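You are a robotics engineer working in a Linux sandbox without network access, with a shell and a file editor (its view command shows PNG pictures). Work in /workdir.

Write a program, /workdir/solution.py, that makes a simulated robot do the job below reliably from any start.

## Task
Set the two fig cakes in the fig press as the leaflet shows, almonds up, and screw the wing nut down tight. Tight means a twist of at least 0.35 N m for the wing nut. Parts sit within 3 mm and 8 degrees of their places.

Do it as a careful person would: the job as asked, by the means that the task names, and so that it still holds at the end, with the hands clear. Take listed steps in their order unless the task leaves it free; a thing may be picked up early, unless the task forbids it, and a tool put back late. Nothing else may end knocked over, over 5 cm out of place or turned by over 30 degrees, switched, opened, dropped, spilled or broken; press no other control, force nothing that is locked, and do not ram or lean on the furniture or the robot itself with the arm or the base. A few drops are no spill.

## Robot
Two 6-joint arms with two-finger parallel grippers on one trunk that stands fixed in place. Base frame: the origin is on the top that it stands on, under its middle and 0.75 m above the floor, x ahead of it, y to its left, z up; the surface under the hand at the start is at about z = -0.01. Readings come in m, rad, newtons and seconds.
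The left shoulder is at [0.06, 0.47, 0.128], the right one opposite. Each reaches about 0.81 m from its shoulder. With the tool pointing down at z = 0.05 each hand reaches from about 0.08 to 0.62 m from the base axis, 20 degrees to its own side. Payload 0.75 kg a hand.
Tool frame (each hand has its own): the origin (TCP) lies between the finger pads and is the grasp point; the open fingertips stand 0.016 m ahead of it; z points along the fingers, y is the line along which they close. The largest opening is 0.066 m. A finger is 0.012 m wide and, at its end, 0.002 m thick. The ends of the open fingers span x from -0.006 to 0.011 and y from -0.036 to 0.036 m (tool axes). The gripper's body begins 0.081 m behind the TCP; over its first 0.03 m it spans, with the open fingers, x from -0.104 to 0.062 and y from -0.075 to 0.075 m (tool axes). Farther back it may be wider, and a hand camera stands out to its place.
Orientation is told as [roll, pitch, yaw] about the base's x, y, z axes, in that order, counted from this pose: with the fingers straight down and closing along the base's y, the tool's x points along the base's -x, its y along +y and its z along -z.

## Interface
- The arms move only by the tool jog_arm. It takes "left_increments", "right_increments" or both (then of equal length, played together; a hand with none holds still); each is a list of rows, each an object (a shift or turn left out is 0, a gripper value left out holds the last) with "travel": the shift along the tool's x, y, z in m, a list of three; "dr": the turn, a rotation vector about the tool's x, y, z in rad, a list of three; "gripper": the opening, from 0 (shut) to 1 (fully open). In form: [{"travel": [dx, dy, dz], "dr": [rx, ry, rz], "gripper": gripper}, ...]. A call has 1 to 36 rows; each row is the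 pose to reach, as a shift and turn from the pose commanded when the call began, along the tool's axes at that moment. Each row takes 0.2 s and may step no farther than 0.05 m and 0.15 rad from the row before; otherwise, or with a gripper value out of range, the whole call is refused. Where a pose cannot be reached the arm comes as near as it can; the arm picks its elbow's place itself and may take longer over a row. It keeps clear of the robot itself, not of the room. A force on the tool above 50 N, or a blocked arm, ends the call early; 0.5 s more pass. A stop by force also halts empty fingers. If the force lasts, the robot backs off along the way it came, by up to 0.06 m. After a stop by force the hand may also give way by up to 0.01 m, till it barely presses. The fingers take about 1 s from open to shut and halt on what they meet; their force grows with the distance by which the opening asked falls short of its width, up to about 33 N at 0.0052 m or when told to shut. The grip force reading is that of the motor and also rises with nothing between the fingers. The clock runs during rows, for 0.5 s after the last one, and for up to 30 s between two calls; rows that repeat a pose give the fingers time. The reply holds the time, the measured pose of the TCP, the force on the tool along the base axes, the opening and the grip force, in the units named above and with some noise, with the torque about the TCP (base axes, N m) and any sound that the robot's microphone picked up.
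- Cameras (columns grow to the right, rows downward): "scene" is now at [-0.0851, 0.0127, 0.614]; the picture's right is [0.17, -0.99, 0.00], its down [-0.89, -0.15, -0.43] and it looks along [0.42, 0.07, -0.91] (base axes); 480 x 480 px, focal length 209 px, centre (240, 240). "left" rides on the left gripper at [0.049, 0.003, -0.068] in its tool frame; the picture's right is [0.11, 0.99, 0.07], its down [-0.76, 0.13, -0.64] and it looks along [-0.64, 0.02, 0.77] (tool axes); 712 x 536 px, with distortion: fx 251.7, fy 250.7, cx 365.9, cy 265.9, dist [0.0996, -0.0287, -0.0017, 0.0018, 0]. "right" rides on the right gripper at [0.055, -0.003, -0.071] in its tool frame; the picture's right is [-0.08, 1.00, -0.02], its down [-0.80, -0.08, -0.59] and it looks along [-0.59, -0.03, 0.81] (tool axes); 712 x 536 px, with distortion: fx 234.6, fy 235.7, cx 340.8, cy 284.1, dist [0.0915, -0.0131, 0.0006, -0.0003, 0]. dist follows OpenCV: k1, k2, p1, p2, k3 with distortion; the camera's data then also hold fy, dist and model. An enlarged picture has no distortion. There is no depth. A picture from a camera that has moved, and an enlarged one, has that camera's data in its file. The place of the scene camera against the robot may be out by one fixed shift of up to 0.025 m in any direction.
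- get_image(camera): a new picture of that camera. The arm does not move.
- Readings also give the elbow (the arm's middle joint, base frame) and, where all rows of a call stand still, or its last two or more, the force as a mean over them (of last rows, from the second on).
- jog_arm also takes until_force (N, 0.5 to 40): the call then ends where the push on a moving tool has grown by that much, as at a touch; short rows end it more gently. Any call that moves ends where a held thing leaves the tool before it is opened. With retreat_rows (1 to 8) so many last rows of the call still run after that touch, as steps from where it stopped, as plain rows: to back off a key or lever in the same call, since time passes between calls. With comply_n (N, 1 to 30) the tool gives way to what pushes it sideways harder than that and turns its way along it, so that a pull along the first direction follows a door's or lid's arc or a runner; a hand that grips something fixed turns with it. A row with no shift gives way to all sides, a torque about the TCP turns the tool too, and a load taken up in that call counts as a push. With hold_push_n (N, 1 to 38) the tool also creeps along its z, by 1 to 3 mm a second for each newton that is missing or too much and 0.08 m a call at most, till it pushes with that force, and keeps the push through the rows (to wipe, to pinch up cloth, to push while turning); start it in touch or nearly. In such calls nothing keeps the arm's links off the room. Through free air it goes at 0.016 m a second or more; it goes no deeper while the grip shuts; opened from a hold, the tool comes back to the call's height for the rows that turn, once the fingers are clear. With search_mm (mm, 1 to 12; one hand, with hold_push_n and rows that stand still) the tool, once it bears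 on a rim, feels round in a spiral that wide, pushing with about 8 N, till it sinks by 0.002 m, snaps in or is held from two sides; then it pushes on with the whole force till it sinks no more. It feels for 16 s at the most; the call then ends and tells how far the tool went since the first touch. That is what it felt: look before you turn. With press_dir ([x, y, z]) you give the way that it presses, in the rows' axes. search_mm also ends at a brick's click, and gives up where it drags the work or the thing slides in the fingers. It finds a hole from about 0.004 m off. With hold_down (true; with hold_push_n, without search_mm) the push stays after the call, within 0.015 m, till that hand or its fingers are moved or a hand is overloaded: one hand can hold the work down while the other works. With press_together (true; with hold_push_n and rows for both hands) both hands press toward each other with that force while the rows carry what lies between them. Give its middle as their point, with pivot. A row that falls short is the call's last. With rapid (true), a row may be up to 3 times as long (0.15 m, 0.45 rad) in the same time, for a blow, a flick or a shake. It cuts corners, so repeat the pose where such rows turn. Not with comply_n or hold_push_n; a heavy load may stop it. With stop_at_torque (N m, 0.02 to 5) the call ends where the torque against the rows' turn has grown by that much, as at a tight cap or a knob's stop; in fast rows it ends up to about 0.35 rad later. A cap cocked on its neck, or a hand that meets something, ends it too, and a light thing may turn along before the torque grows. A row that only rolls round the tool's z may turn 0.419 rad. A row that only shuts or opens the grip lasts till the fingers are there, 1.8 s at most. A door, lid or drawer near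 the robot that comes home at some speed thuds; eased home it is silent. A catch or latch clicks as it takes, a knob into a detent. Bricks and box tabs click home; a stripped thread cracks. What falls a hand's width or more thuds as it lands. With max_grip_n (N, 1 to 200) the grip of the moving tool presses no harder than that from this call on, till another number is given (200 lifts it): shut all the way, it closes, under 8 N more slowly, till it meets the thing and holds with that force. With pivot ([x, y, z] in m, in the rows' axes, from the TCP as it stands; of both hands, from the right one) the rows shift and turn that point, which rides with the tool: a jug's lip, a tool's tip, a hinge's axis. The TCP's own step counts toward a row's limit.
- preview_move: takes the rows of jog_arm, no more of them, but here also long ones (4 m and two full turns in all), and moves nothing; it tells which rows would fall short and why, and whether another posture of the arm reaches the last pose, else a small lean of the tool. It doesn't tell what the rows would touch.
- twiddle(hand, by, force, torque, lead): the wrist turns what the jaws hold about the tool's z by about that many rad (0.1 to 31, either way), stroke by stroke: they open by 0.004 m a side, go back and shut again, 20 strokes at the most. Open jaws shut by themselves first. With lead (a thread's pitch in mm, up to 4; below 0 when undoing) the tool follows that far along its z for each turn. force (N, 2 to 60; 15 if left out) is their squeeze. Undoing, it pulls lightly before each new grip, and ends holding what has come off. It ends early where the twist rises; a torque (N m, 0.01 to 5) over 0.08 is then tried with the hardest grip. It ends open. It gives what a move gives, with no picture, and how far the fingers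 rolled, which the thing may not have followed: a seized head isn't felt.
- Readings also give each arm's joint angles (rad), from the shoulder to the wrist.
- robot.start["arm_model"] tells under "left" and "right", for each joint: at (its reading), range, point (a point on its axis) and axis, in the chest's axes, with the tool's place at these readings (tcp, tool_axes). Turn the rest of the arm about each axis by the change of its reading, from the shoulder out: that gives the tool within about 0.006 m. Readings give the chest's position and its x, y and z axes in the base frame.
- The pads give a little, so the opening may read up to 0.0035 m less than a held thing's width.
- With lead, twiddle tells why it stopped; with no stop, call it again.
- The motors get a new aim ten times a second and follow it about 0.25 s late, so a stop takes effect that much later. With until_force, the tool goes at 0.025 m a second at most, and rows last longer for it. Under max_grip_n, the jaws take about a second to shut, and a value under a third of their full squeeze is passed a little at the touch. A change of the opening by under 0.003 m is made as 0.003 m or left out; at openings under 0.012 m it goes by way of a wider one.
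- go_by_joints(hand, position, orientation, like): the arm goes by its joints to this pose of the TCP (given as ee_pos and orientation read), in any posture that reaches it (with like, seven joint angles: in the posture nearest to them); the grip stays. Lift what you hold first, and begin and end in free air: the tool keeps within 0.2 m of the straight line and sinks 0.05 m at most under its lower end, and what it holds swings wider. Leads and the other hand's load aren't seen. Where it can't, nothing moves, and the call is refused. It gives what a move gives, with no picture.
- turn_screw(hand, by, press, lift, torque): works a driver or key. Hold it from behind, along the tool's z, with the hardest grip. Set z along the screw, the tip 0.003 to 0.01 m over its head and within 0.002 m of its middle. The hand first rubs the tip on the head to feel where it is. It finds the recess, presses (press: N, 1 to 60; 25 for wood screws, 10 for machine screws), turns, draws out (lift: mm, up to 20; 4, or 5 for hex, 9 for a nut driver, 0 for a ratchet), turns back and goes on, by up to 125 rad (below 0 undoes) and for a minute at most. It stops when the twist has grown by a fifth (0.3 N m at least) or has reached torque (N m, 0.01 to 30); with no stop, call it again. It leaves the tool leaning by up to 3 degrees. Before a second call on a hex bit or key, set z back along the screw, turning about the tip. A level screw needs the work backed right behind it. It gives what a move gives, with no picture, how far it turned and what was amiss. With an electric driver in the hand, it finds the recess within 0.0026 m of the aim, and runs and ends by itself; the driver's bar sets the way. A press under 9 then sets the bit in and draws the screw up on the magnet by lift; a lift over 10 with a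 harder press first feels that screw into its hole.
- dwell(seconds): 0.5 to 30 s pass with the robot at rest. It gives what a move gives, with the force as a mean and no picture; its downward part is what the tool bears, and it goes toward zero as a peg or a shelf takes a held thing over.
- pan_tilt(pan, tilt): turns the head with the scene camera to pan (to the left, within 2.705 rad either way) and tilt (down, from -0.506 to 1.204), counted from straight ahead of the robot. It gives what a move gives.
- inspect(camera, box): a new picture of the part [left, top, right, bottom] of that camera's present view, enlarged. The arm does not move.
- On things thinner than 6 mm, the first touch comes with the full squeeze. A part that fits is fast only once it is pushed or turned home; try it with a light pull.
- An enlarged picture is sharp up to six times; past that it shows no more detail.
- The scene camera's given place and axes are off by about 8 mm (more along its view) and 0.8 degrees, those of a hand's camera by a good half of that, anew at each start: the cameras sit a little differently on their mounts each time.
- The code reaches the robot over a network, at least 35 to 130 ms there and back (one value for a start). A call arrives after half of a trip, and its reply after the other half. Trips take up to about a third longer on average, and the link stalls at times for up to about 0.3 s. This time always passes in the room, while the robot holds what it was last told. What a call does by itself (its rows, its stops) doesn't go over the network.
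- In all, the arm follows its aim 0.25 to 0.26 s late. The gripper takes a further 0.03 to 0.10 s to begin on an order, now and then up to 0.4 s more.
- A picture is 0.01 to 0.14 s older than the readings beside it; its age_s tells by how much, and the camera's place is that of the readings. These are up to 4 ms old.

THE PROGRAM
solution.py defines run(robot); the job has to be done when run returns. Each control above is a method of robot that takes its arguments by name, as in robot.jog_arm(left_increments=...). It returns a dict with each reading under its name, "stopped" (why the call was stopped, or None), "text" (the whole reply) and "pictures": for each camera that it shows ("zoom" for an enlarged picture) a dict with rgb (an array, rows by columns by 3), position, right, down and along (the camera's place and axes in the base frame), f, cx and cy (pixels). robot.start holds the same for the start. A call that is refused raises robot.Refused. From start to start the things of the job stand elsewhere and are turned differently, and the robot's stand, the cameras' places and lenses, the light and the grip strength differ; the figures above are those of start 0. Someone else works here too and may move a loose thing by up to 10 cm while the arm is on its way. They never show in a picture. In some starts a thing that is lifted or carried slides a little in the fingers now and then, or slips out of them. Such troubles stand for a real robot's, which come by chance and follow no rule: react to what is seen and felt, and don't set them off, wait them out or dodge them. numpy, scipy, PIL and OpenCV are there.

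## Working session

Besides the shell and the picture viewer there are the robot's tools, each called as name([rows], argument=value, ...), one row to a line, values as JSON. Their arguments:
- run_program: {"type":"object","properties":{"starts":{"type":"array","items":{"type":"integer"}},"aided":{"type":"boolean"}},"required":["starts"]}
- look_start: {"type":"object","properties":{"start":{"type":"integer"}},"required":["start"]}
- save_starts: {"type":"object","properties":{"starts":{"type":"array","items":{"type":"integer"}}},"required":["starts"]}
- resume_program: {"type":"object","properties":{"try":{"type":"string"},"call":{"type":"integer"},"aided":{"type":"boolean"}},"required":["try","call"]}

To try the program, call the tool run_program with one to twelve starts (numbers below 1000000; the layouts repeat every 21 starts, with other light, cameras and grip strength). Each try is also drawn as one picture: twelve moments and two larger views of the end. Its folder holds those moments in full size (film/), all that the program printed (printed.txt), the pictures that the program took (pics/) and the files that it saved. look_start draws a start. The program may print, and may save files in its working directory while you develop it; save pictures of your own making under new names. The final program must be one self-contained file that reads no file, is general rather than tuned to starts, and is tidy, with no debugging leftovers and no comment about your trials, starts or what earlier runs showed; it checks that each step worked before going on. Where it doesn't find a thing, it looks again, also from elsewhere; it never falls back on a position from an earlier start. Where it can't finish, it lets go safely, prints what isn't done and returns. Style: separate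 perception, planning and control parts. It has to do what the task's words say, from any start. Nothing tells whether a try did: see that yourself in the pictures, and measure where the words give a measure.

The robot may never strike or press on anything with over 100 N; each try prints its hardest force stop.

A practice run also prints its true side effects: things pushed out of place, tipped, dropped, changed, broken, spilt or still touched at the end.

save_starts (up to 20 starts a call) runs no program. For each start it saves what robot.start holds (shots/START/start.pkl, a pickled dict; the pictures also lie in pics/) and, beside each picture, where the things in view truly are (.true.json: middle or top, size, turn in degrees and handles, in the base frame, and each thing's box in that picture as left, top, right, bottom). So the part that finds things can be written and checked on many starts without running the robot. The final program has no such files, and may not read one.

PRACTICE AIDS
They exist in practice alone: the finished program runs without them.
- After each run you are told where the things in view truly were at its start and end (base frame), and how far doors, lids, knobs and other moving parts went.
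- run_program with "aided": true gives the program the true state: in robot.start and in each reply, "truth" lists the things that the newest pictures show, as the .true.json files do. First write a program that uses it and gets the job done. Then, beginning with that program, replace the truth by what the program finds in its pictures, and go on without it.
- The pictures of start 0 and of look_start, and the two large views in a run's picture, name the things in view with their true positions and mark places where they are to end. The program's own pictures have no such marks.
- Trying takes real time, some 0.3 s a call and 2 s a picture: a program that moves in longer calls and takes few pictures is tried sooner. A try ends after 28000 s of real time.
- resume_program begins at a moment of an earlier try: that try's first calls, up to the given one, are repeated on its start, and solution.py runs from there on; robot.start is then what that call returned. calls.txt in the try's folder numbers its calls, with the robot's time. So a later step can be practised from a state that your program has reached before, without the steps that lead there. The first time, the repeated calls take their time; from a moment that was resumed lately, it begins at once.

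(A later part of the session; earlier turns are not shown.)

View /workdir/pics/a.png

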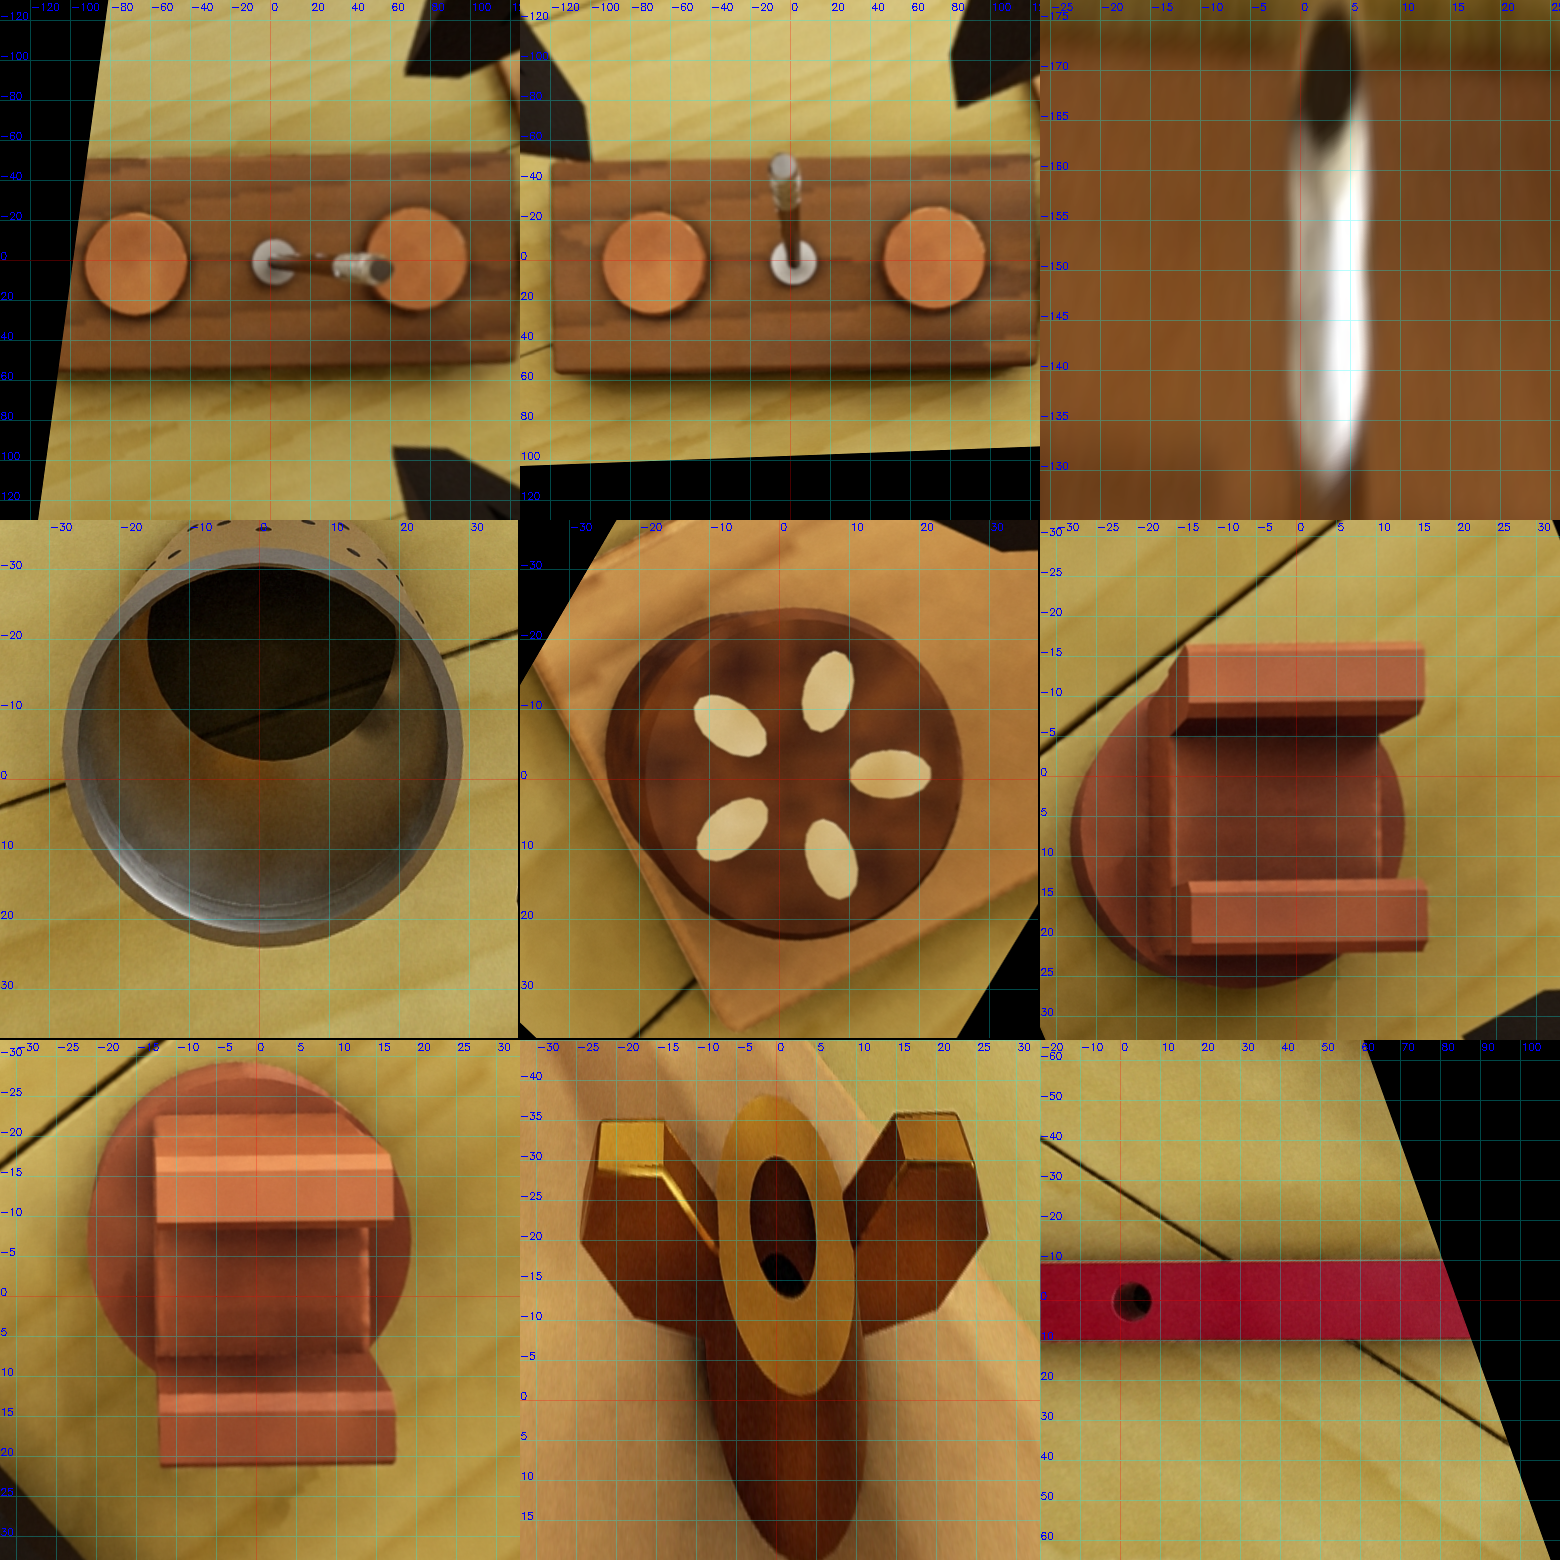

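```bash
cd /workdir && ls -la . src exp tools runs && cat build.sh && cat src/00_geometry.py src/05_solids.py
```

```text
.:
total 88
drwxr-xr-x 10 agent agent  4096 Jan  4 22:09 .
drwxr-xr-x 22 root  root   4096 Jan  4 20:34 ..
drwxr-xr-x  2 agent agent  4096 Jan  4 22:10 __pycache__
-rwxr-xr-x  1 agent agent    92 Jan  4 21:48 build.sh
drwxr-xr-x  2 agent agent  4096 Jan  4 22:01 exp
drwxr-xr-x  2 agent agent  4096 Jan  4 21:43 pics
drwxr-xr-x 14 agent agent  4096 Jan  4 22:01 runs
drwxr-xr-x 42 agent agent  4096 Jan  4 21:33 shots
-rw-r--r--  1 agent agent 39070 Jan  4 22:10 solution.py
drwxr-xr-x  2 agent agent  4096 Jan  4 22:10 src
drwxr-xr-x  3 agent agent  4096 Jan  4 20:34 start0
drwxr-xr-x  2 agent agent  4096 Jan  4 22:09 tools

exp:
total 24
drwxr-xr-x  2 agent agent 4096 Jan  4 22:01 .
drwxr-xr-x 10 agent agent 4096 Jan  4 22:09 ..
-rw-r--r--  1 agent agent 2923 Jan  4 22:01 common.py
-rw-r--r--  1 agent agent  723 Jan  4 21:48 e1.py
-rw-r--r--  1 agent agent 1248 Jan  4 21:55 e2.py
-rw-r--r--  1 agent agent 2384 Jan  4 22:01 e3.py

runs:
total 56
drwxr-xr-x 14 agent agent 4096 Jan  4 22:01 .
drwxr-xr-x 10 agent agent 4096 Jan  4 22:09 ..
drwxr-xr-x  4 agent agent 4096 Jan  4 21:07 002_start1
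drwxr-xr-x  4 agent agent 4096 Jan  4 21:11 003_start1
drwxr-xr-x  4 agent agent 4096 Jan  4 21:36 005_start0
drwxr-xr-x  4 agent agent 4096 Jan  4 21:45 006_start0
drwxr-xr-x  4 agent agent 4096 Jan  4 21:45 006_start4
drwxr-xr-x  4 agent agent 4096 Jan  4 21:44 006_start9
drwxr-xr-x  4 agent agent 4096 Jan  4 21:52 007_start10
drwxr-xr-x  4 agent agent 4096 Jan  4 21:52 007_start8
drwxr-xr-x  4 agent agent 4096 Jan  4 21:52 007_start9
drwxr-xr-x  4 agent agent 4096 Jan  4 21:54 008_start8
drwxr-xr-x  4 agent agent 4096 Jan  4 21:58 009_start8
drwxr-xr-x  4 agent agent 4096 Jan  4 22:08 010_start19

src:
total 52
drwxr-xr-x  2 agent agent  4096 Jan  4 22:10 .
drwxr-xr-x 10 agent agent  4096 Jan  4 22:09 ..
-rw-r--r--  1 agent agent  5538 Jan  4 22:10 00_geometry.py
-rw-r--r--  1 agent agent  5416 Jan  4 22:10 05_solids.py
-rw-r--r--  1 agent agent 10822 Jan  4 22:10 20_views.py
-rw-r--r--  1 agent agent  5813 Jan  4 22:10 25_fit.py
-rw-r--r--  1 agent agent  6174 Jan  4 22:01 50_control.py

tools:
total 32
drwxr-xr-x  2 agent agent 4096 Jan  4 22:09 .
drwxr-xr-x 10 agent agent 4096 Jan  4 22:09 ..
-rw-r--r--  1 agent agent 3073 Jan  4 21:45 cal0.py
-rw-r--r--  1 agent agent 1058 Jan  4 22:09 grid.py
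-rw-r--r--  1 agent agent  600 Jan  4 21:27 mont.py
-rw-r--r--  1 agent agent  825 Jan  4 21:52 plot.py
-rw-r--r--  1 agent agent 4203 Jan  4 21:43 reg0.py
#!/bin/bash
cd /workdir; cat src/*.py "$@" > solution.py; python3 -m py_compile solution.py
"""Assembles the fig press: moulds, cakes, followers, bar, spring, washer and wing nut.

The file has five parts: geometry, perception, planning, control and the job itself.
Lengths are in m, angles in rad; a pose is a 4 x 4 matrix in the base frame.
"""
import itertools
from dataclasses import dataclass, field, replace
from functools import cached_property

import cv2
import numpy as np
from scipy.optimize import least_squares
from scipy.spatial.transform import Rotation

MM = 0.001
DEG = np.pi / 180
HANDS = ("left", "right")
UP = np.array([0.0, 0.0, 1.0])
TOOL_DOWN = np.diag([-1.0, 1.0, -1.0])


class Trouble(Exception):
    """A step did not work out; it may be tried again after a new look."""


# ======================================================================================
# Geometry
# ======================================================================================

def unit(v):
    return v / (np.linalg.norm(v, axis=-1, keepdims=True) + 1e-12)


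def wrap(angle, period=2 * np.pi):
    return (angle + period / 2) % period - period / 2


def about(axis, angle):
    """Rotation matrices about coordinate axis 0, 1 or 2."""
    angle = np.asarray(angle, float)
    i, j = (axis + 1) % 3, (axis + 2) % 3
    out = np.zeros(angle.shape + (3, 3))
    out[..., axis, axis] = 1
    out[..., i, i] = out[..., j, j] = np.cos(angle)
    out[..., j, i] = np.sin(angle)
    out[..., i, j] = -np.sin(angle)
    return out


def turn(vector):
    return cv2.Rodrigues(np.asarray(vector, float))[0]


def turn_vector(matrix):
    return Rotation.from_matrix(matrix).as_rotvec()


def turn_onto(a, b):
    """The least rotation that takes direction a to direction b."""
    axis = np.cross(a, b)
    return turn(unit(axis) * np.arctan2(np.linalg.norm(axis), np.dot(a, b)))


def pose(position=(0, 0, 0), rotation=np.eye(3)):
    position, rotation = np.asarray(position, float), np.asarray(rotation, float)
    out = np.zeros(np.broadcast_shapes(position.shape[:-1], rotation.shape[:-2]) + (4, 4))
    out[..., :3, :3], out[..., :3, 3], out[..., 3, 3] = rotation, position, 1
    return out


def inverse(frame):
    back = np.swapaxes(frame[..., :3, :3], -1, -2)
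    return pose(-(back @ frame[..., :3, 3:])[..., 0], back)


def carry(frame, points):
    """Points given in a frame (or in each of several), told in that frame's parent."""
    return points @ np.swapaxes(frame[..., :3, :3], -1, -2) + (
        frame[:3, 3] if frame.ndim == 2 else frame[..., None, :3, 3])


def shifted(frame, vector):
    return pose(vector) @ frame


def raised(frame, height):
    return shifted(frame, np.multiply.outer(height, UP))


def yaw_of(frame):
    return np.arctan2(frame[1, 0], frame[0, 0])


def tilt_of(frame):
    return np.arccos(np.clip(frame[2, 2], -1, 1))


class Kinematics:
    """One arm. Its angles: waist, shoulder, elbow, forearm roll, wrist pitch, wrist roll."""

    FLANGE = np.array([[0.0, 0, 1], [0, 1, 0], [-1, 0, 0]])

    def __init__(self, model, chest):
        real = [i for i, axis in enumerate(model["axis"]) if np.any(axis)]
        points = np.array(model["point"])[real] + chest
        tool = pose(np.add(model["tcp"], chest), np.transpose(model["tool_axes"]))
        self.shoulder = points[1]
        self.upper = np.linalg.norm(points[2] - points[1])
        self.fore = np.linalg.norm(points[4] - points[2])
        self.hand = np.linalg.norm(tool[:3, 3] - points[4])
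        angles = self.solve(tool)
        nudged = self.tool(angles + 0.1 * np.eye(6))[:, :3, :3]
        axes = turn_vector(nudged @ tool[:3, :3].T)
        sign = np.sign(np.sum(axes * np.array(model["axis"])[real], axis=1))
        spans = np.array(model["range"])[real] - np.array(model["at"])[real, None]
        self.limits = np.sort(angles[:, None] + sign[:, None] * spans, axis=1)

    def elbow(self, q):
        return self.shoulder + self.upper * (about(2, q[..., 0]) @ about(1, q[..., 1]))[..., 2]

    def tool(self, q):
        forearm = about(2, q[..., 0]) @ about(1, q[..., 1] + q[..., 2] - np.pi / 2)
        hand = forearm @ about(0, q[..., 3]) @ about(1, q[..., 4]) @ about(0, q[..., 5])
        position = self.elbow(q) + self.fore * forearm[..., 0] + self.hand * hand[..., 0]
        return pose(position, hand @ self.FLANGE)

    def solve(self, tool):
        """Angles for tool poses, with the elbow up; NaN where a pose is too far."""
        wrist = tool[..., :3, 3] - self.hand * tool[..., :3, 2] - self.shoulder
        waist = np.arctan2(wrist[..., 1], wrist[..., 0])
        out, high = np.hypot(wrist[..., 0], wrist[..., 1]), wrist[..., 2]
        cos = (out ** 2 + high ** 2 - self.upper ** 2 - self.fore ** 2) / (2 * self.upper * self.fore)
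        elbow = np.arccos(np.where(np.abs(cos) < 1, cos, np.nan))
        shoulder = np.arctan2(out, high) - np.arctan2(
            self.fore * np.sin(elbow), self.upper + self.fore * cos)
        forearm = about(2, waist) @ about(1, shoulder + elbow - np.pi / 2)
        m = np.swapaxes(forearm, -1, -2) @ tool[..., :3, :3] @ self.FLANGE.T
        return np.stack([waist, shoulder, elbow, np.arctan2(m[..., 1, 0], -m[..., 2, 0]),
                         np.arctan2(np.hypot(m[..., 1, 0], m[..., 2, 0]), m[..., 0, 0]),
                         np.arctan2(m[..., 0, 1], m[..., 0, 2])], axis=-1)

    def spare(self, q):
        """How far the angles are from their nearest limit; below 0 where out of reach."""
        room = np.minimum(q - self.limits[:, 0], self.limits[:, 1] - q).min(axis=-1)
        return np.nan_to_num(room, nan=-1.0)


class Prism:
    """A convex solid between two polygons with matching corners."""

    bore = None

    def __init__(self, first, second):
        first, second = np.asarray(first, float), np.asarray(second, float)
        self.corners = np.vstack([first, second])
        self.middle = self.corners.mean(axis=0)
        ahead = np.roll(np.arange(len(first)), -1)
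        caps = [np.cross(cap, cap[ahead]).sum(axis=0) for cap in (first, second)]
        normals = unit(np.vstack([np.cross(first[ahead] - first, second - first)] + caps))
        anchors = np.vstack([first, first[0], second[0]])
        normals *= np.sign(np.sum(normals * (anchors - self.middle), axis=1, keepdims=True))
        self.planes = normals, np.sum(normals * anchors, axis=1)
        self.lines = [*zip(first, first[ahead]), *zip(second, second[ahead]), *zip(first, second)]

    def edges(self, eye, spacing):
        """Points along the solid's edges, hidden ones too, and the edges' directions there."""
        return dotted(self.lines, spacing)

    def distance(self, points):
        """About how far points are outside; below 0 inside."""
        outside = (points @ self.planes[0].T - self.planes[1]).max(axis=-1)
        return outside if self.bore is None else np.maximum(outside, -self.bore.distance(points))

    def _span(self, points, eye, swell):
        gap = self.planes[1] + swell - points @ self.planes[0].T
        rate = (eye - points) @ self.planes[0].T + 1e-12
        share = gap / rate
        return np.where(rate < 0, share, 0).max(axis=1), np.where(rate > 0, share, 1).min(axis=1)

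    def hides(self, points, eye, swell):
        """Whether the solid, swollen a little, stands between each point and the eye."""
        enter, leave = self._span(points, eye, swell)
        inside = leave - enter
        if self.bore is not None:
            first, last = self.bore._span(points, eye, -swell)
            inside -= np.maximum(np.minimum(leave, last) - np.maximum(enter, first), 0)
        return inside > 1e-5


class Drum(Prism):
    """An upright cylinder or cone, with or without a bore; low and high are (radius, height)."""

    def __init__(self, low, high, bore=0.0, x=0.0, foot_shows=True):
        self.low, self.high, self.x = low, high, x
        super().__init__(self._ring(*low, 24)[0], self._ring(*high, 24)[0])
        self.rings = [high] + [low] * foot_shows
        if bore:
            self.bore = Drum((1.01 * bore, -999), (1.01 * bore, 999), x=x)
            self.rings.append((bore, high[1]))

    def _ring(self, radius, height, count):
        axes = about(2, np.arange(count) * 2 * np.pi / count)
        return radius * axes[..., 0] + (self.x, 0, height), axes[..., 1]

    def edges(self, eye, spacing):
        parts = [self._ring(r, z, max(int(2 * np.pi * r / spacing), 8)) for r, z in self.rings]
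        (r0, z0), (r1, z1) = self.low, self.high
        ratio = (r0 + (r1 - r0) * (eye[2] - z0) / (z1 - z0)) / np.hypot(eye[0] - self.x, eye[1])
        if abs(ratio) < 1:
            sides = about(2, np.arctan2(eye[1], eye[0] - self.x) + np.arccos(ratio) * np.array([1, -1]))
            parts.append(dotted([(r0 * side + (self.x, 0, z0), r1 * side + (self.x, 0, z1))
                                 for side in sides[..., 0]], spacing))
        return joined(parts)


def joined(parts):
    return tuple(np.concatenate(column) for column in zip(*parts))


def dotted(lines, spacing):
    parts = []
    for a, b in lines:
        count = int(np.linalg.norm(b - a) / spacing + 0.37)
        shares = (np.arange(count)[:, None] + 0.5) / max(count, 1)
        parts.append((a + shares * (b - a), np.tile(unit(b - a), (count, 1))))
    return joined(parts)


def extruded(outline, axis, low, high):
    """A polygon drawn out along a coordinate axis."""
    return Prism(*[np.insert(np.asarray(outline, float), axis, at, axis=1) for at in (low, high)])


def box(x, y, z):
    return extruded([(x[0], y[0]), (x[1], y[0]), (x[1], y[1]), (x[0], y[1])], 2, *z)


@dataclass(eq=False)
class Thing:
    """A shape, which is a list of solids drawn in mm, at a pose and a scale."""

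    kind: str
    solids: list
    frame: np.ndarray
    scale: float = 1.0
    quality: float = 0.0

    @property
    def position(self):
        return self.frame[:3, 3]

    def at(self, frame):
        return replace(self, frame=frame)

    def outward(self, points):
        return carry(self.frame, np.asarray(points, float) * (self.scale * MM))

    def inward(self, points):
        return carry(inverse(self.frame), points) / (self.scale * MM)

    def corners(self):
        return self.outward(np.vstack([solid.corners for solid in self.solids]))

    def distance(self, points):
        local = self.inward(points)
        return np.min([solid.distance(local) for solid in self.solids], axis=0) * self.scale * MM

    def hides(self, points, eye, swell=-0.15):
        points, eye = self.inward(points), self.inward(eye)
        return np.any([solid.hides(points, eye, swell) for solid in self.solids], axis=0)

    def outline(self, eye, spacing):
        """The points of its edges that an eye sees, spacing mm apart, and their directions."""
        points, tangents = joined([solid.edges(self.inward(eye), spacing) for solid in self.solids])
        points = self.outward(points)
        seen = ~self.hides(points, eye)
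        return points[seen], tangents[seen] @ self.frame[:3, :3].T
```

```bash
cd /workdir && cat src/20_views.py src/25_fit.py
```

```text
# ======================================================================================
# Perception: pictures and self-calibration
# ======================================================================================

class View:
    """A picture with its lens and its camera's pose (x right, y down, z along the view)."""

    def __init__(self, picture, frame=None):
        self.rgb = np.ascontiguousarray(picture["rgb"], dtype=np.uint8)
        self.size = np.array(self.rgb.shape[1::-1])
        self.focal = np.array([picture["f"], picture.get("fy", picture["f"])])
        self.centre = np.array([picture["cx"], picture["cy"]]) - 0.5
        self.dist = np.array(picture.get("dist", np.zeros(5)), float)
        left, _, right = np.linalg.svd(np.stack([picture[k] for k in ("right", "down", "along")], 1))
        self.told = pose(picture["position"], left @ right)
        self.frame = self.told if frame is None else frame

    @property
    def eye(self):
        return self.frame[:3, 3]

    @cached_property
    def slopes(self):
        """How the colours change from pixel to pixel, to the right and downward."""
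        light = blur(np.log(self.rgb.astype(np.float32) + 20), 1.0)
        return [cv2.Sobel(light, -1, dx, 1 - dx, scale=1 / 8) for dx in (1, 0)]

    def project(self, points):
        """Pixels of points, and whether they lie in the picture."""
        local = (points - self.eye) @ self.frame[:3, :3]
        flat = local[..., :2] / np.maximum(local[..., 2:], 1e-3)
        seen = local[..., 2] > 0.01
        if self.dist.any():
            x, y = flat[..., 0], flat[..., 1]
            k1, k2, p1, p2 = self.dist[:4]
            rr = np.minimum(x * x + y * y, 2.6)
            seen &= rr < 2.6
            gain = 1 + rr * (k1 + k2 * rr)
            flat = np.stack([x * gain + 2 * p1 * x * y + p2 * (rr + 2 * x * x),
                             y * gain + 2 * p2 * x * y + p1 * (rr + 2 * y * y)], axis=-1)
        pixels = self.centre + self.focal * flat
        return pixels, seen & np.all((pixels > 1) & (pixels < self.size - 2), axis=-1)

    def sample(self, points):
        """Colours at a grid of points, and where they are in the picture."""
        pixels, seen = self.project(points)
        return cv2.remap(self.rgb, pixels.astype(np.float32), None, cv2.INTER_LINEAR), seen


def meet_level(frame, rays, height):
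    """Where rays, given in a camera's frame, meet a level plane."""
    rays = rays @ frame[:3, :3].T
    return frame[:3, 3] + rays * (height - frame[2, 3]) / rays[..., 2:]


def blur(image, sigma):
    return cv2.GaussianBlur(image, (0, 0), sigma)


class TopView:
    """Pictures laid out on a level plane, one cell to the mm; rows run along x."""

    CORNER = np.array([-0.2, -0.65])
    SHAPE = (1000, 1400)

    def __init__(self, views, height):
        self.height, self.frame = height, views[0].frame
        grid = self.points(np.stack(np.indices(self.SHAPE), axis=-1))
        self.rgb = np.zeros(self.SHAPE + (3,), np.uint8)
        self.seen = np.zeros(self.SHAPE, bool)
        for view in views:
            rows, columns = 10 * np.array(np.nonzero(view.project(grid[::10, ::10])[1]))
            if len(rows):
                part = np.s_[max(rows.min() - 20, 0):rows.max() + 20,
                             max(columns.min() - 20, 0):columns.max() + 20]
                colours, seen = view.sample(grid[part])
                self.rgb[part][seen] = colours[seen]
                self.seen[part] |= seen

    def points(self, cells):
        level = np.full(cells.shape[:-1] + (1,), self.height)
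        return np.concatenate([self.CORNER + MM * cells, level], axis=-1)

    def rays(self, cells):
        return carry(inverse(self.frame), self.points(cells))

    def grain(self, usable):
        """The fine pattern of the picture, evened out in brightness and contrast."""
        weight = usable.astype(np.float32)
        light = np.log(self.rgb.astype(np.float32) + 10).mean(axis=-1)

        def mean(image, sigma):
            return blur(image * weight, sigma) / (blur(weight, sigma) + 1e-4)

        fine = mean(light, 0.9) - mean(light, 4)
        return weight * fine / np.sqrt(mean(fine * fine, 5) + 0.003 ** 2)


def match_patches(pattern, usable, reference, reach, half):
    """Finds patches of one pattern in another: their cells in both, and each match's sharpness."""
    margin = half + reach
    whole = cv2.blur(usable.astype(np.float32), (2 * half + 1,) * 2) > 0.9
    found = []
    for i, j in margin + 20 * np.argwhere(whole[margin:-margin:20, margin:-margin:20]):
        fit = cv2.matchTemplate(reference[i - margin:i + margin + 1, j - margin:j + margin + 1],
                                pattern[i - half:i + half + 1, j - half:j + half + 1],
                                cv2.TM_CCOEFF_NORMED)
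        a, b = np.unravel_index(fit.argmax(), fit.shape)
        if fit[a, b] < 0.3 or min(a, b) == 0 or max(a, b) == 2 * reach:
            continue
        c = fit[a - 1:a + 2, b - 1:b + 2].astype(float)
        mixed = (c[0, 2] + c[2, 0] - c[0, 0] - c[2, 2]) / 4
        bend = np.array([[2 * c[1, 1] - c[0, 1] - c[2, 1], mixed],
                         [mixed, 2 * c[1, 1] - c[1, 0] - c[1, 2]]])
        if np.linalg.eigvalsh(bend)[0] > 1e-3:
            peak = np.linalg.solve(bend, [(c[2, 1] - c[0, 1]) / 2, (c[1, 2] - c[1, 0]) / 2])
            found.append(((i, j), np.clip(peak, -1, 1) + (i + a - reach, j + b - reach),
                          np.linalg.cholesky(bend / 0.25).T))
    return [np.array(column, float) for column in zip(*found)]


class Calibration:
    """The joints' zero errors, the cameras' true mounts and the table's height.

    They are fitted so that the table's grain, as the hand cameras see it from several
    postures, falls on the grain that the scene camera sees.
    """

    SCENE_SPREAD = [15 * MM] * 3 + [0.7 * DEG] * 3 + [8 * MM]
    ARM_SPREAD = list(np.array([2, 0.6, 0.6, 4, 2, 2]) * DEG) + [4 * MM] * 3 + [0.3 * DEG] * 3
    USUAL_TABLE = -0.006

    def __init__(self, arms, scene_views):
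        self.arms = arms
        self.spread = np.array(self.SCENE_SPREAD + 2 * self.ARM_SPREAD)
        self.errors = np.zeros(len(self.spread))
        self.top = TopView(scene_views, self.USUAL_TABLE)
        self.reference = self.top.grain(self.top.seen)
        self.told_mounts = {}
        self.shots = []
        self.matches = {}

    @property
    def table(self):
        return self.USUAL_TABLE + self.errors[6]

    @property
    def scene_camera(self):
        return self.top.frame @ pose(self.errors[:3], turn(self.errors[3:6]))

    def _arm_errors(self, hand):
        return self.errors[7:].reshape(2, -1)[HANDS.index(hand)]

    def offsets(self, hand):
        """True joint angles less the read ones."""
        return self._arm_errors(hand)[:6]

    def mount(self, hand):
        """The hand camera's true pose in the tool's frame."""
        error = self._arm_errors(hand)[6:]
        return self.told_mounts[hand] @ pose(error[:3], turn(error[3:]))

    def hand_camera(self, hand, angles):
        return self.arms[hand].tool(angles + self.offsets(hand)) @ self.mount(hand)

    def angles_at(self, hand, view):
        """The read joint angles at a picture; its camera's axes are finer than the readings."""
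        return self.arms[hand].solve(view.told @ inverse(self.told_mounts[hand]))

    def add(self, hand, angles, view):
        """Takes in a hand camera's picture; tells whether the table was known again in it."""
        self.told_mounts.setdefault(hand, inverse(self.arms[hand].tool(angles)) @ view.told)
        self.shots.append((hand, self.angles_at(hand, view), view))
        index = len(self.shots) - 1
        if self.matched(hand) >= 2:
            tries = [(20, 0), (60, 0)]
        else:
            tries = [(60, 0), (60, 5 * DEG), (60, -5 * DEG)]
        if any(self._match(index, reach, 26, 2.5, swing) for reach, swing in tries):
            self._solve()
            if self._match(index, 6, 18, 1.2):
                self._solve()
        return index in self.matches

    def matched(self, hand):
        return sum(self.shots[index][0] == hand for index in self.matches)

    def polish(self):
        """Matches all pictures anew under the fitted errors, and fits these once more."""
        for index in range(len(self.shots)):
            self._match(index, 5, 18, 0.9)
        return self._solve()

    def _match(self, index, reach, half, tolerance, swing=0.0):
        hand, angles, view = self.shots[index]
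        frame = self.hand_camera(hand, angles)
        view.frame = pose(frame[:3, 3], about(2, swing) @ frame[:3, :3])
        cells = np.stack(np.indices(np.array(TopView.SHAPE) // 4), axis=-1) * 4 + 1.5
        ground = meet_level(self.scene_camera, self.top.rays(cells), self.table)
        pixels, seen = view.project(ground)
        seen &= unit(view.eye - ground)[..., 2] > 0.55
        size = TopView.SHAPE[::-1]
        laid = TopView([], self.table) if False else replace_colours(self.top, cv2.remap(
            view.rgb, cv2.resize(pixels.astype(np.float32), size), None, cv2.INTER_LINEAR))
        seen = cv2.resize(seen.astype(np.float32), size) > 0.99
        light = laid.rgb.max(axis=-1)
        usable = seen & (cv2.erode(light, np.ones((7, 7))) > 0.55 * np.percentile(light[seen], 80))
        self.matches.pop(index, None)
        found = match_patches(laid.grain(usable), usable, self.reference, reach, half)
        if not found or len(found[0]) < 25:
            return False
        own, known, sharpness = found
        agree = cv2.findHomography(own, known, cv2.RANSAC, tolerance, maxIters=5000)[1][:, 0] > 0
        if agree.sum() < max(25, 0.45 * len(own)):
            return False
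        ground = meet_level(self.scene_camera, self.top.rays(own[agree]), self.table)
        self.matches[index] = (carry(inverse(view.frame), ground),
                               self.top.rays(known[agree]), sharpness[agree])
        return True

    def _misses(self, scaled):
        self.errors = scaled * self.spread
        scene, out = self.scene_camera, []
        for index, (own, known, sharpness) in self.matches.items():
            camera = self.hand_camera(*self.shots[index][:2])
            miss = meet_level(camera, own, self.table) - meet_level(scene, known, self.table)
            miss = np.einsum("nij,nj->ni", sharpness, miss[:, :2]).ravel() / (0.3 * MM)
            out.append(0.3 * miss / (1 + miss * miss) ** 0.25)
        return np.concatenate(out + [scaled])

    def _solve(self):
        result = least_squares(self._misses, self.errors / self.spread, max_nfev=40, ftol=1e-5)
        self.errors = result.x * self.spread
        return result


def replace_colours(top, rgb):
    import copy
    out = copy.copy(top); out.rgb = rgb
    return out


# ======================================================================================
# Perception: fitting a shape to the edges in pictures
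# ======================================================================================

def find_edges(view, pixels, normals, reach, most=6):
    """Colour steps across each outline point: their offsets in pixels and strengths, 0 to 1."""
    offsets = np.arange(-int(reach) - 2, int(reach) + 3)
    spots = (pixels[:, None] + offsets[:, None] * normals[:, None]).astype(np.float32)
    dx, dy = [cv2.remap(slope, spots, None, cv2.INTER_LINEAR) for slope in view.slopes]
    nx, ny = normals[:, 0, None, None], normals[:, 1, None, None]
    across = np.linalg.norm(dx * nx + dy * ny, axis=-1)
    along = np.linalg.norm(dy * nx - dx * ny, axis=-1)[:, 1:-1]
    before, here, after = across[:, :-2], across[:, 1:-1], across[:, 2:]
    step = np.maximum(here - 1.5 * along, 0) * (here > before) * (here >= after)
    places = offsets[1:-1] + np.clip(0.5 * (before - after) / (before - 2 * here + after - 1e-9), -1, 1)
    best = np.argsort(-step, axis=1)[:, :most]
    step = np.take_along_axis(step, best, axis=1)
    return np.take_along_axis(places, best, axis=1), step / (step + 0.015)


def outline_evidence(thing, view, others, reach, spacing):
    """For each outline point in sight: how it moves with the thing, and the edges found near it.

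    Moves are a shift, a turn and a growth about the thing's middle. Offsets are in m.
    """
    points, tangents = thing.outline(view.eye, spacing)
    seen = view.project(points)[1]
    for other in others:
        seen &= ~other.hides(points, view.eye, 0.8 if other.kind == "hand" else -0.15)
    points, tangents = points[seen], tangents[seen]
    if len(points) < 4:
        return None
    pixels = view.project(points)[0]
    flow = (view.project(points[:, None] + 1e-5 * np.eye(3))[0] - pixels[:, None]) / 1e-5
    normals = unit(np.einsum("ni,nij->nj", tangents, flow))[:, ::-1] * (1, -1)
    push = np.einsum("nij,nj->ni", flow, normals)
    pixel = 1 / np.linalg.norm(push, axis=1)
    push, arms = unit(push), points - thing.corners().mean(axis=0)
    moves = np.column_stack([push, np.cross(arms, push), np.sum(arms * push, axis=1)])
    places, strengths = find_edges(view, pixels, normals, max(reach / np.median(pixel), 3))
    return moves, places * pixel[:, None], strengths, pixel


def moved(thing, step):
    middle = thing.corners().mean(axis=0)
    rotation, growth = turn(step[3:6]), 1 + step[6]
    position = middle + step[:3] + growth * rotation @ (thing.position - middle)
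    return replace(thing, frame=pose(position, rotation @ thing.frame[:3, :3]),
                   scale=thing.scale * growth)


def best_random_step(moves, places, strengths, home, width, tolerance, rng):
    """Searches, with shrinking random steps, for the step that lays most points on edges."""
    best = np.zeros(moves.shape[1])
    span = np.abs(places).max() + 3 * tolerance
    marks = np.linspace(-span, span, 161)
    for shrink, count in ((1.0, 3000), (0.45, 800), (0.2, 800), (0.1, 400)):
        blurred = tolerance * (0.4 + 1.2 * shrink)
        table = np.max(strengths[..., None] * np.exp(
            -0.5 * ((places[..., None] - marks) / blurred) ** 2), axis=1)
        steps = np.vstack([best, best + width * shrink * rng.normal(size=(count, len(best)))])
        slots = np.clip((steps @ moves.T + span) * (80 / span) + 0.5, 0, 160).astype(int)
        scores = table[np.arange(len(table)), slots].mean(axis=1)
        best = steps[np.argmax(scores - 0.002 * np.sum((steps - home) ** 2, axis=1))]
    return best


def fit(thing, views, freedom, others=(), points=350):
    """Moves a thing until its outline lies on the pictures' edges.

    Each row of freedom is a likely error of the first guess: a shift, a turn and a growth.
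    The quality of the result is the share of its outline that edges bear out.
    """
    rng = np.random.default_rng(0)
    others = [other for other in others if other is not thing]
    spacing = max(len(thing.outline(views[0].eye, 2.0)[0]) * 2.0 / points, 0.5)
    size = np.linalg.norm(np.ptp(thing.corners(), axis=0)) / 2
    doubt = np.linalg.norm(freedom * ([1] * 3 + [0.7 * size] * 4), axis=1).max()
    gone, quality = np.zeros(len(freedom)), 0.0
    for width in (1.0, 0.35, 0.12, 0.0, 0.0):
        found = [outline_evidence(thing, view, others, 3 * width * doubt + 1.2 * MM, spacing)
                 for view in views]
        if not any(found):
            return replace(thing, quality=0.0)
        moves, places, strengths, pixel = joined([part for part in found if part])
        moves, step = moves @ freedom.T, np.zeros(len(freedom))
        fine = np.hypot(0.6 * pixel, 0.15 * MM)
        if width:
            tolerance = max(0.3 * width * doubt, np.median(fine))
            step = best_random_step(moves, places, strengths, -gone, width, tolerance, rng)
        for loose in (2.0, 1.5, 1.0, 1.0) if width < 0.2 else ():
            misses = places - (moves @ step)[:, None]
            support = strengths * np.exp(-0.5 * (misses / (loose * fine[:, None])) ** 2)
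            miss = np.take_along_axis(misses, support.argmax(axis=1)[:, None], axis=1)[:, 0]
            weighted = moves.T * support.max(axis=1) / fine ** 2 * 0.3
            step = step + np.linalg.solve(weighted @ moves + np.eye(len(step)),
                                          weighted @ miss - gone - step)
            quality = support.max(axis=1).sum() / max(len(miss), 0.15 * points)
        thing, gone = moved(thing, step @ freedom), gone + step
    return replace(thing, quality=quality)


def freedom(level=0.0, height=0.0, tilt=0.0, yaw=0.0, growth=0.0):
    rows = np.diag([level, level, height, tilt, tilt, yaw, growth])
    return rows[rows.any(axis=1)]
```

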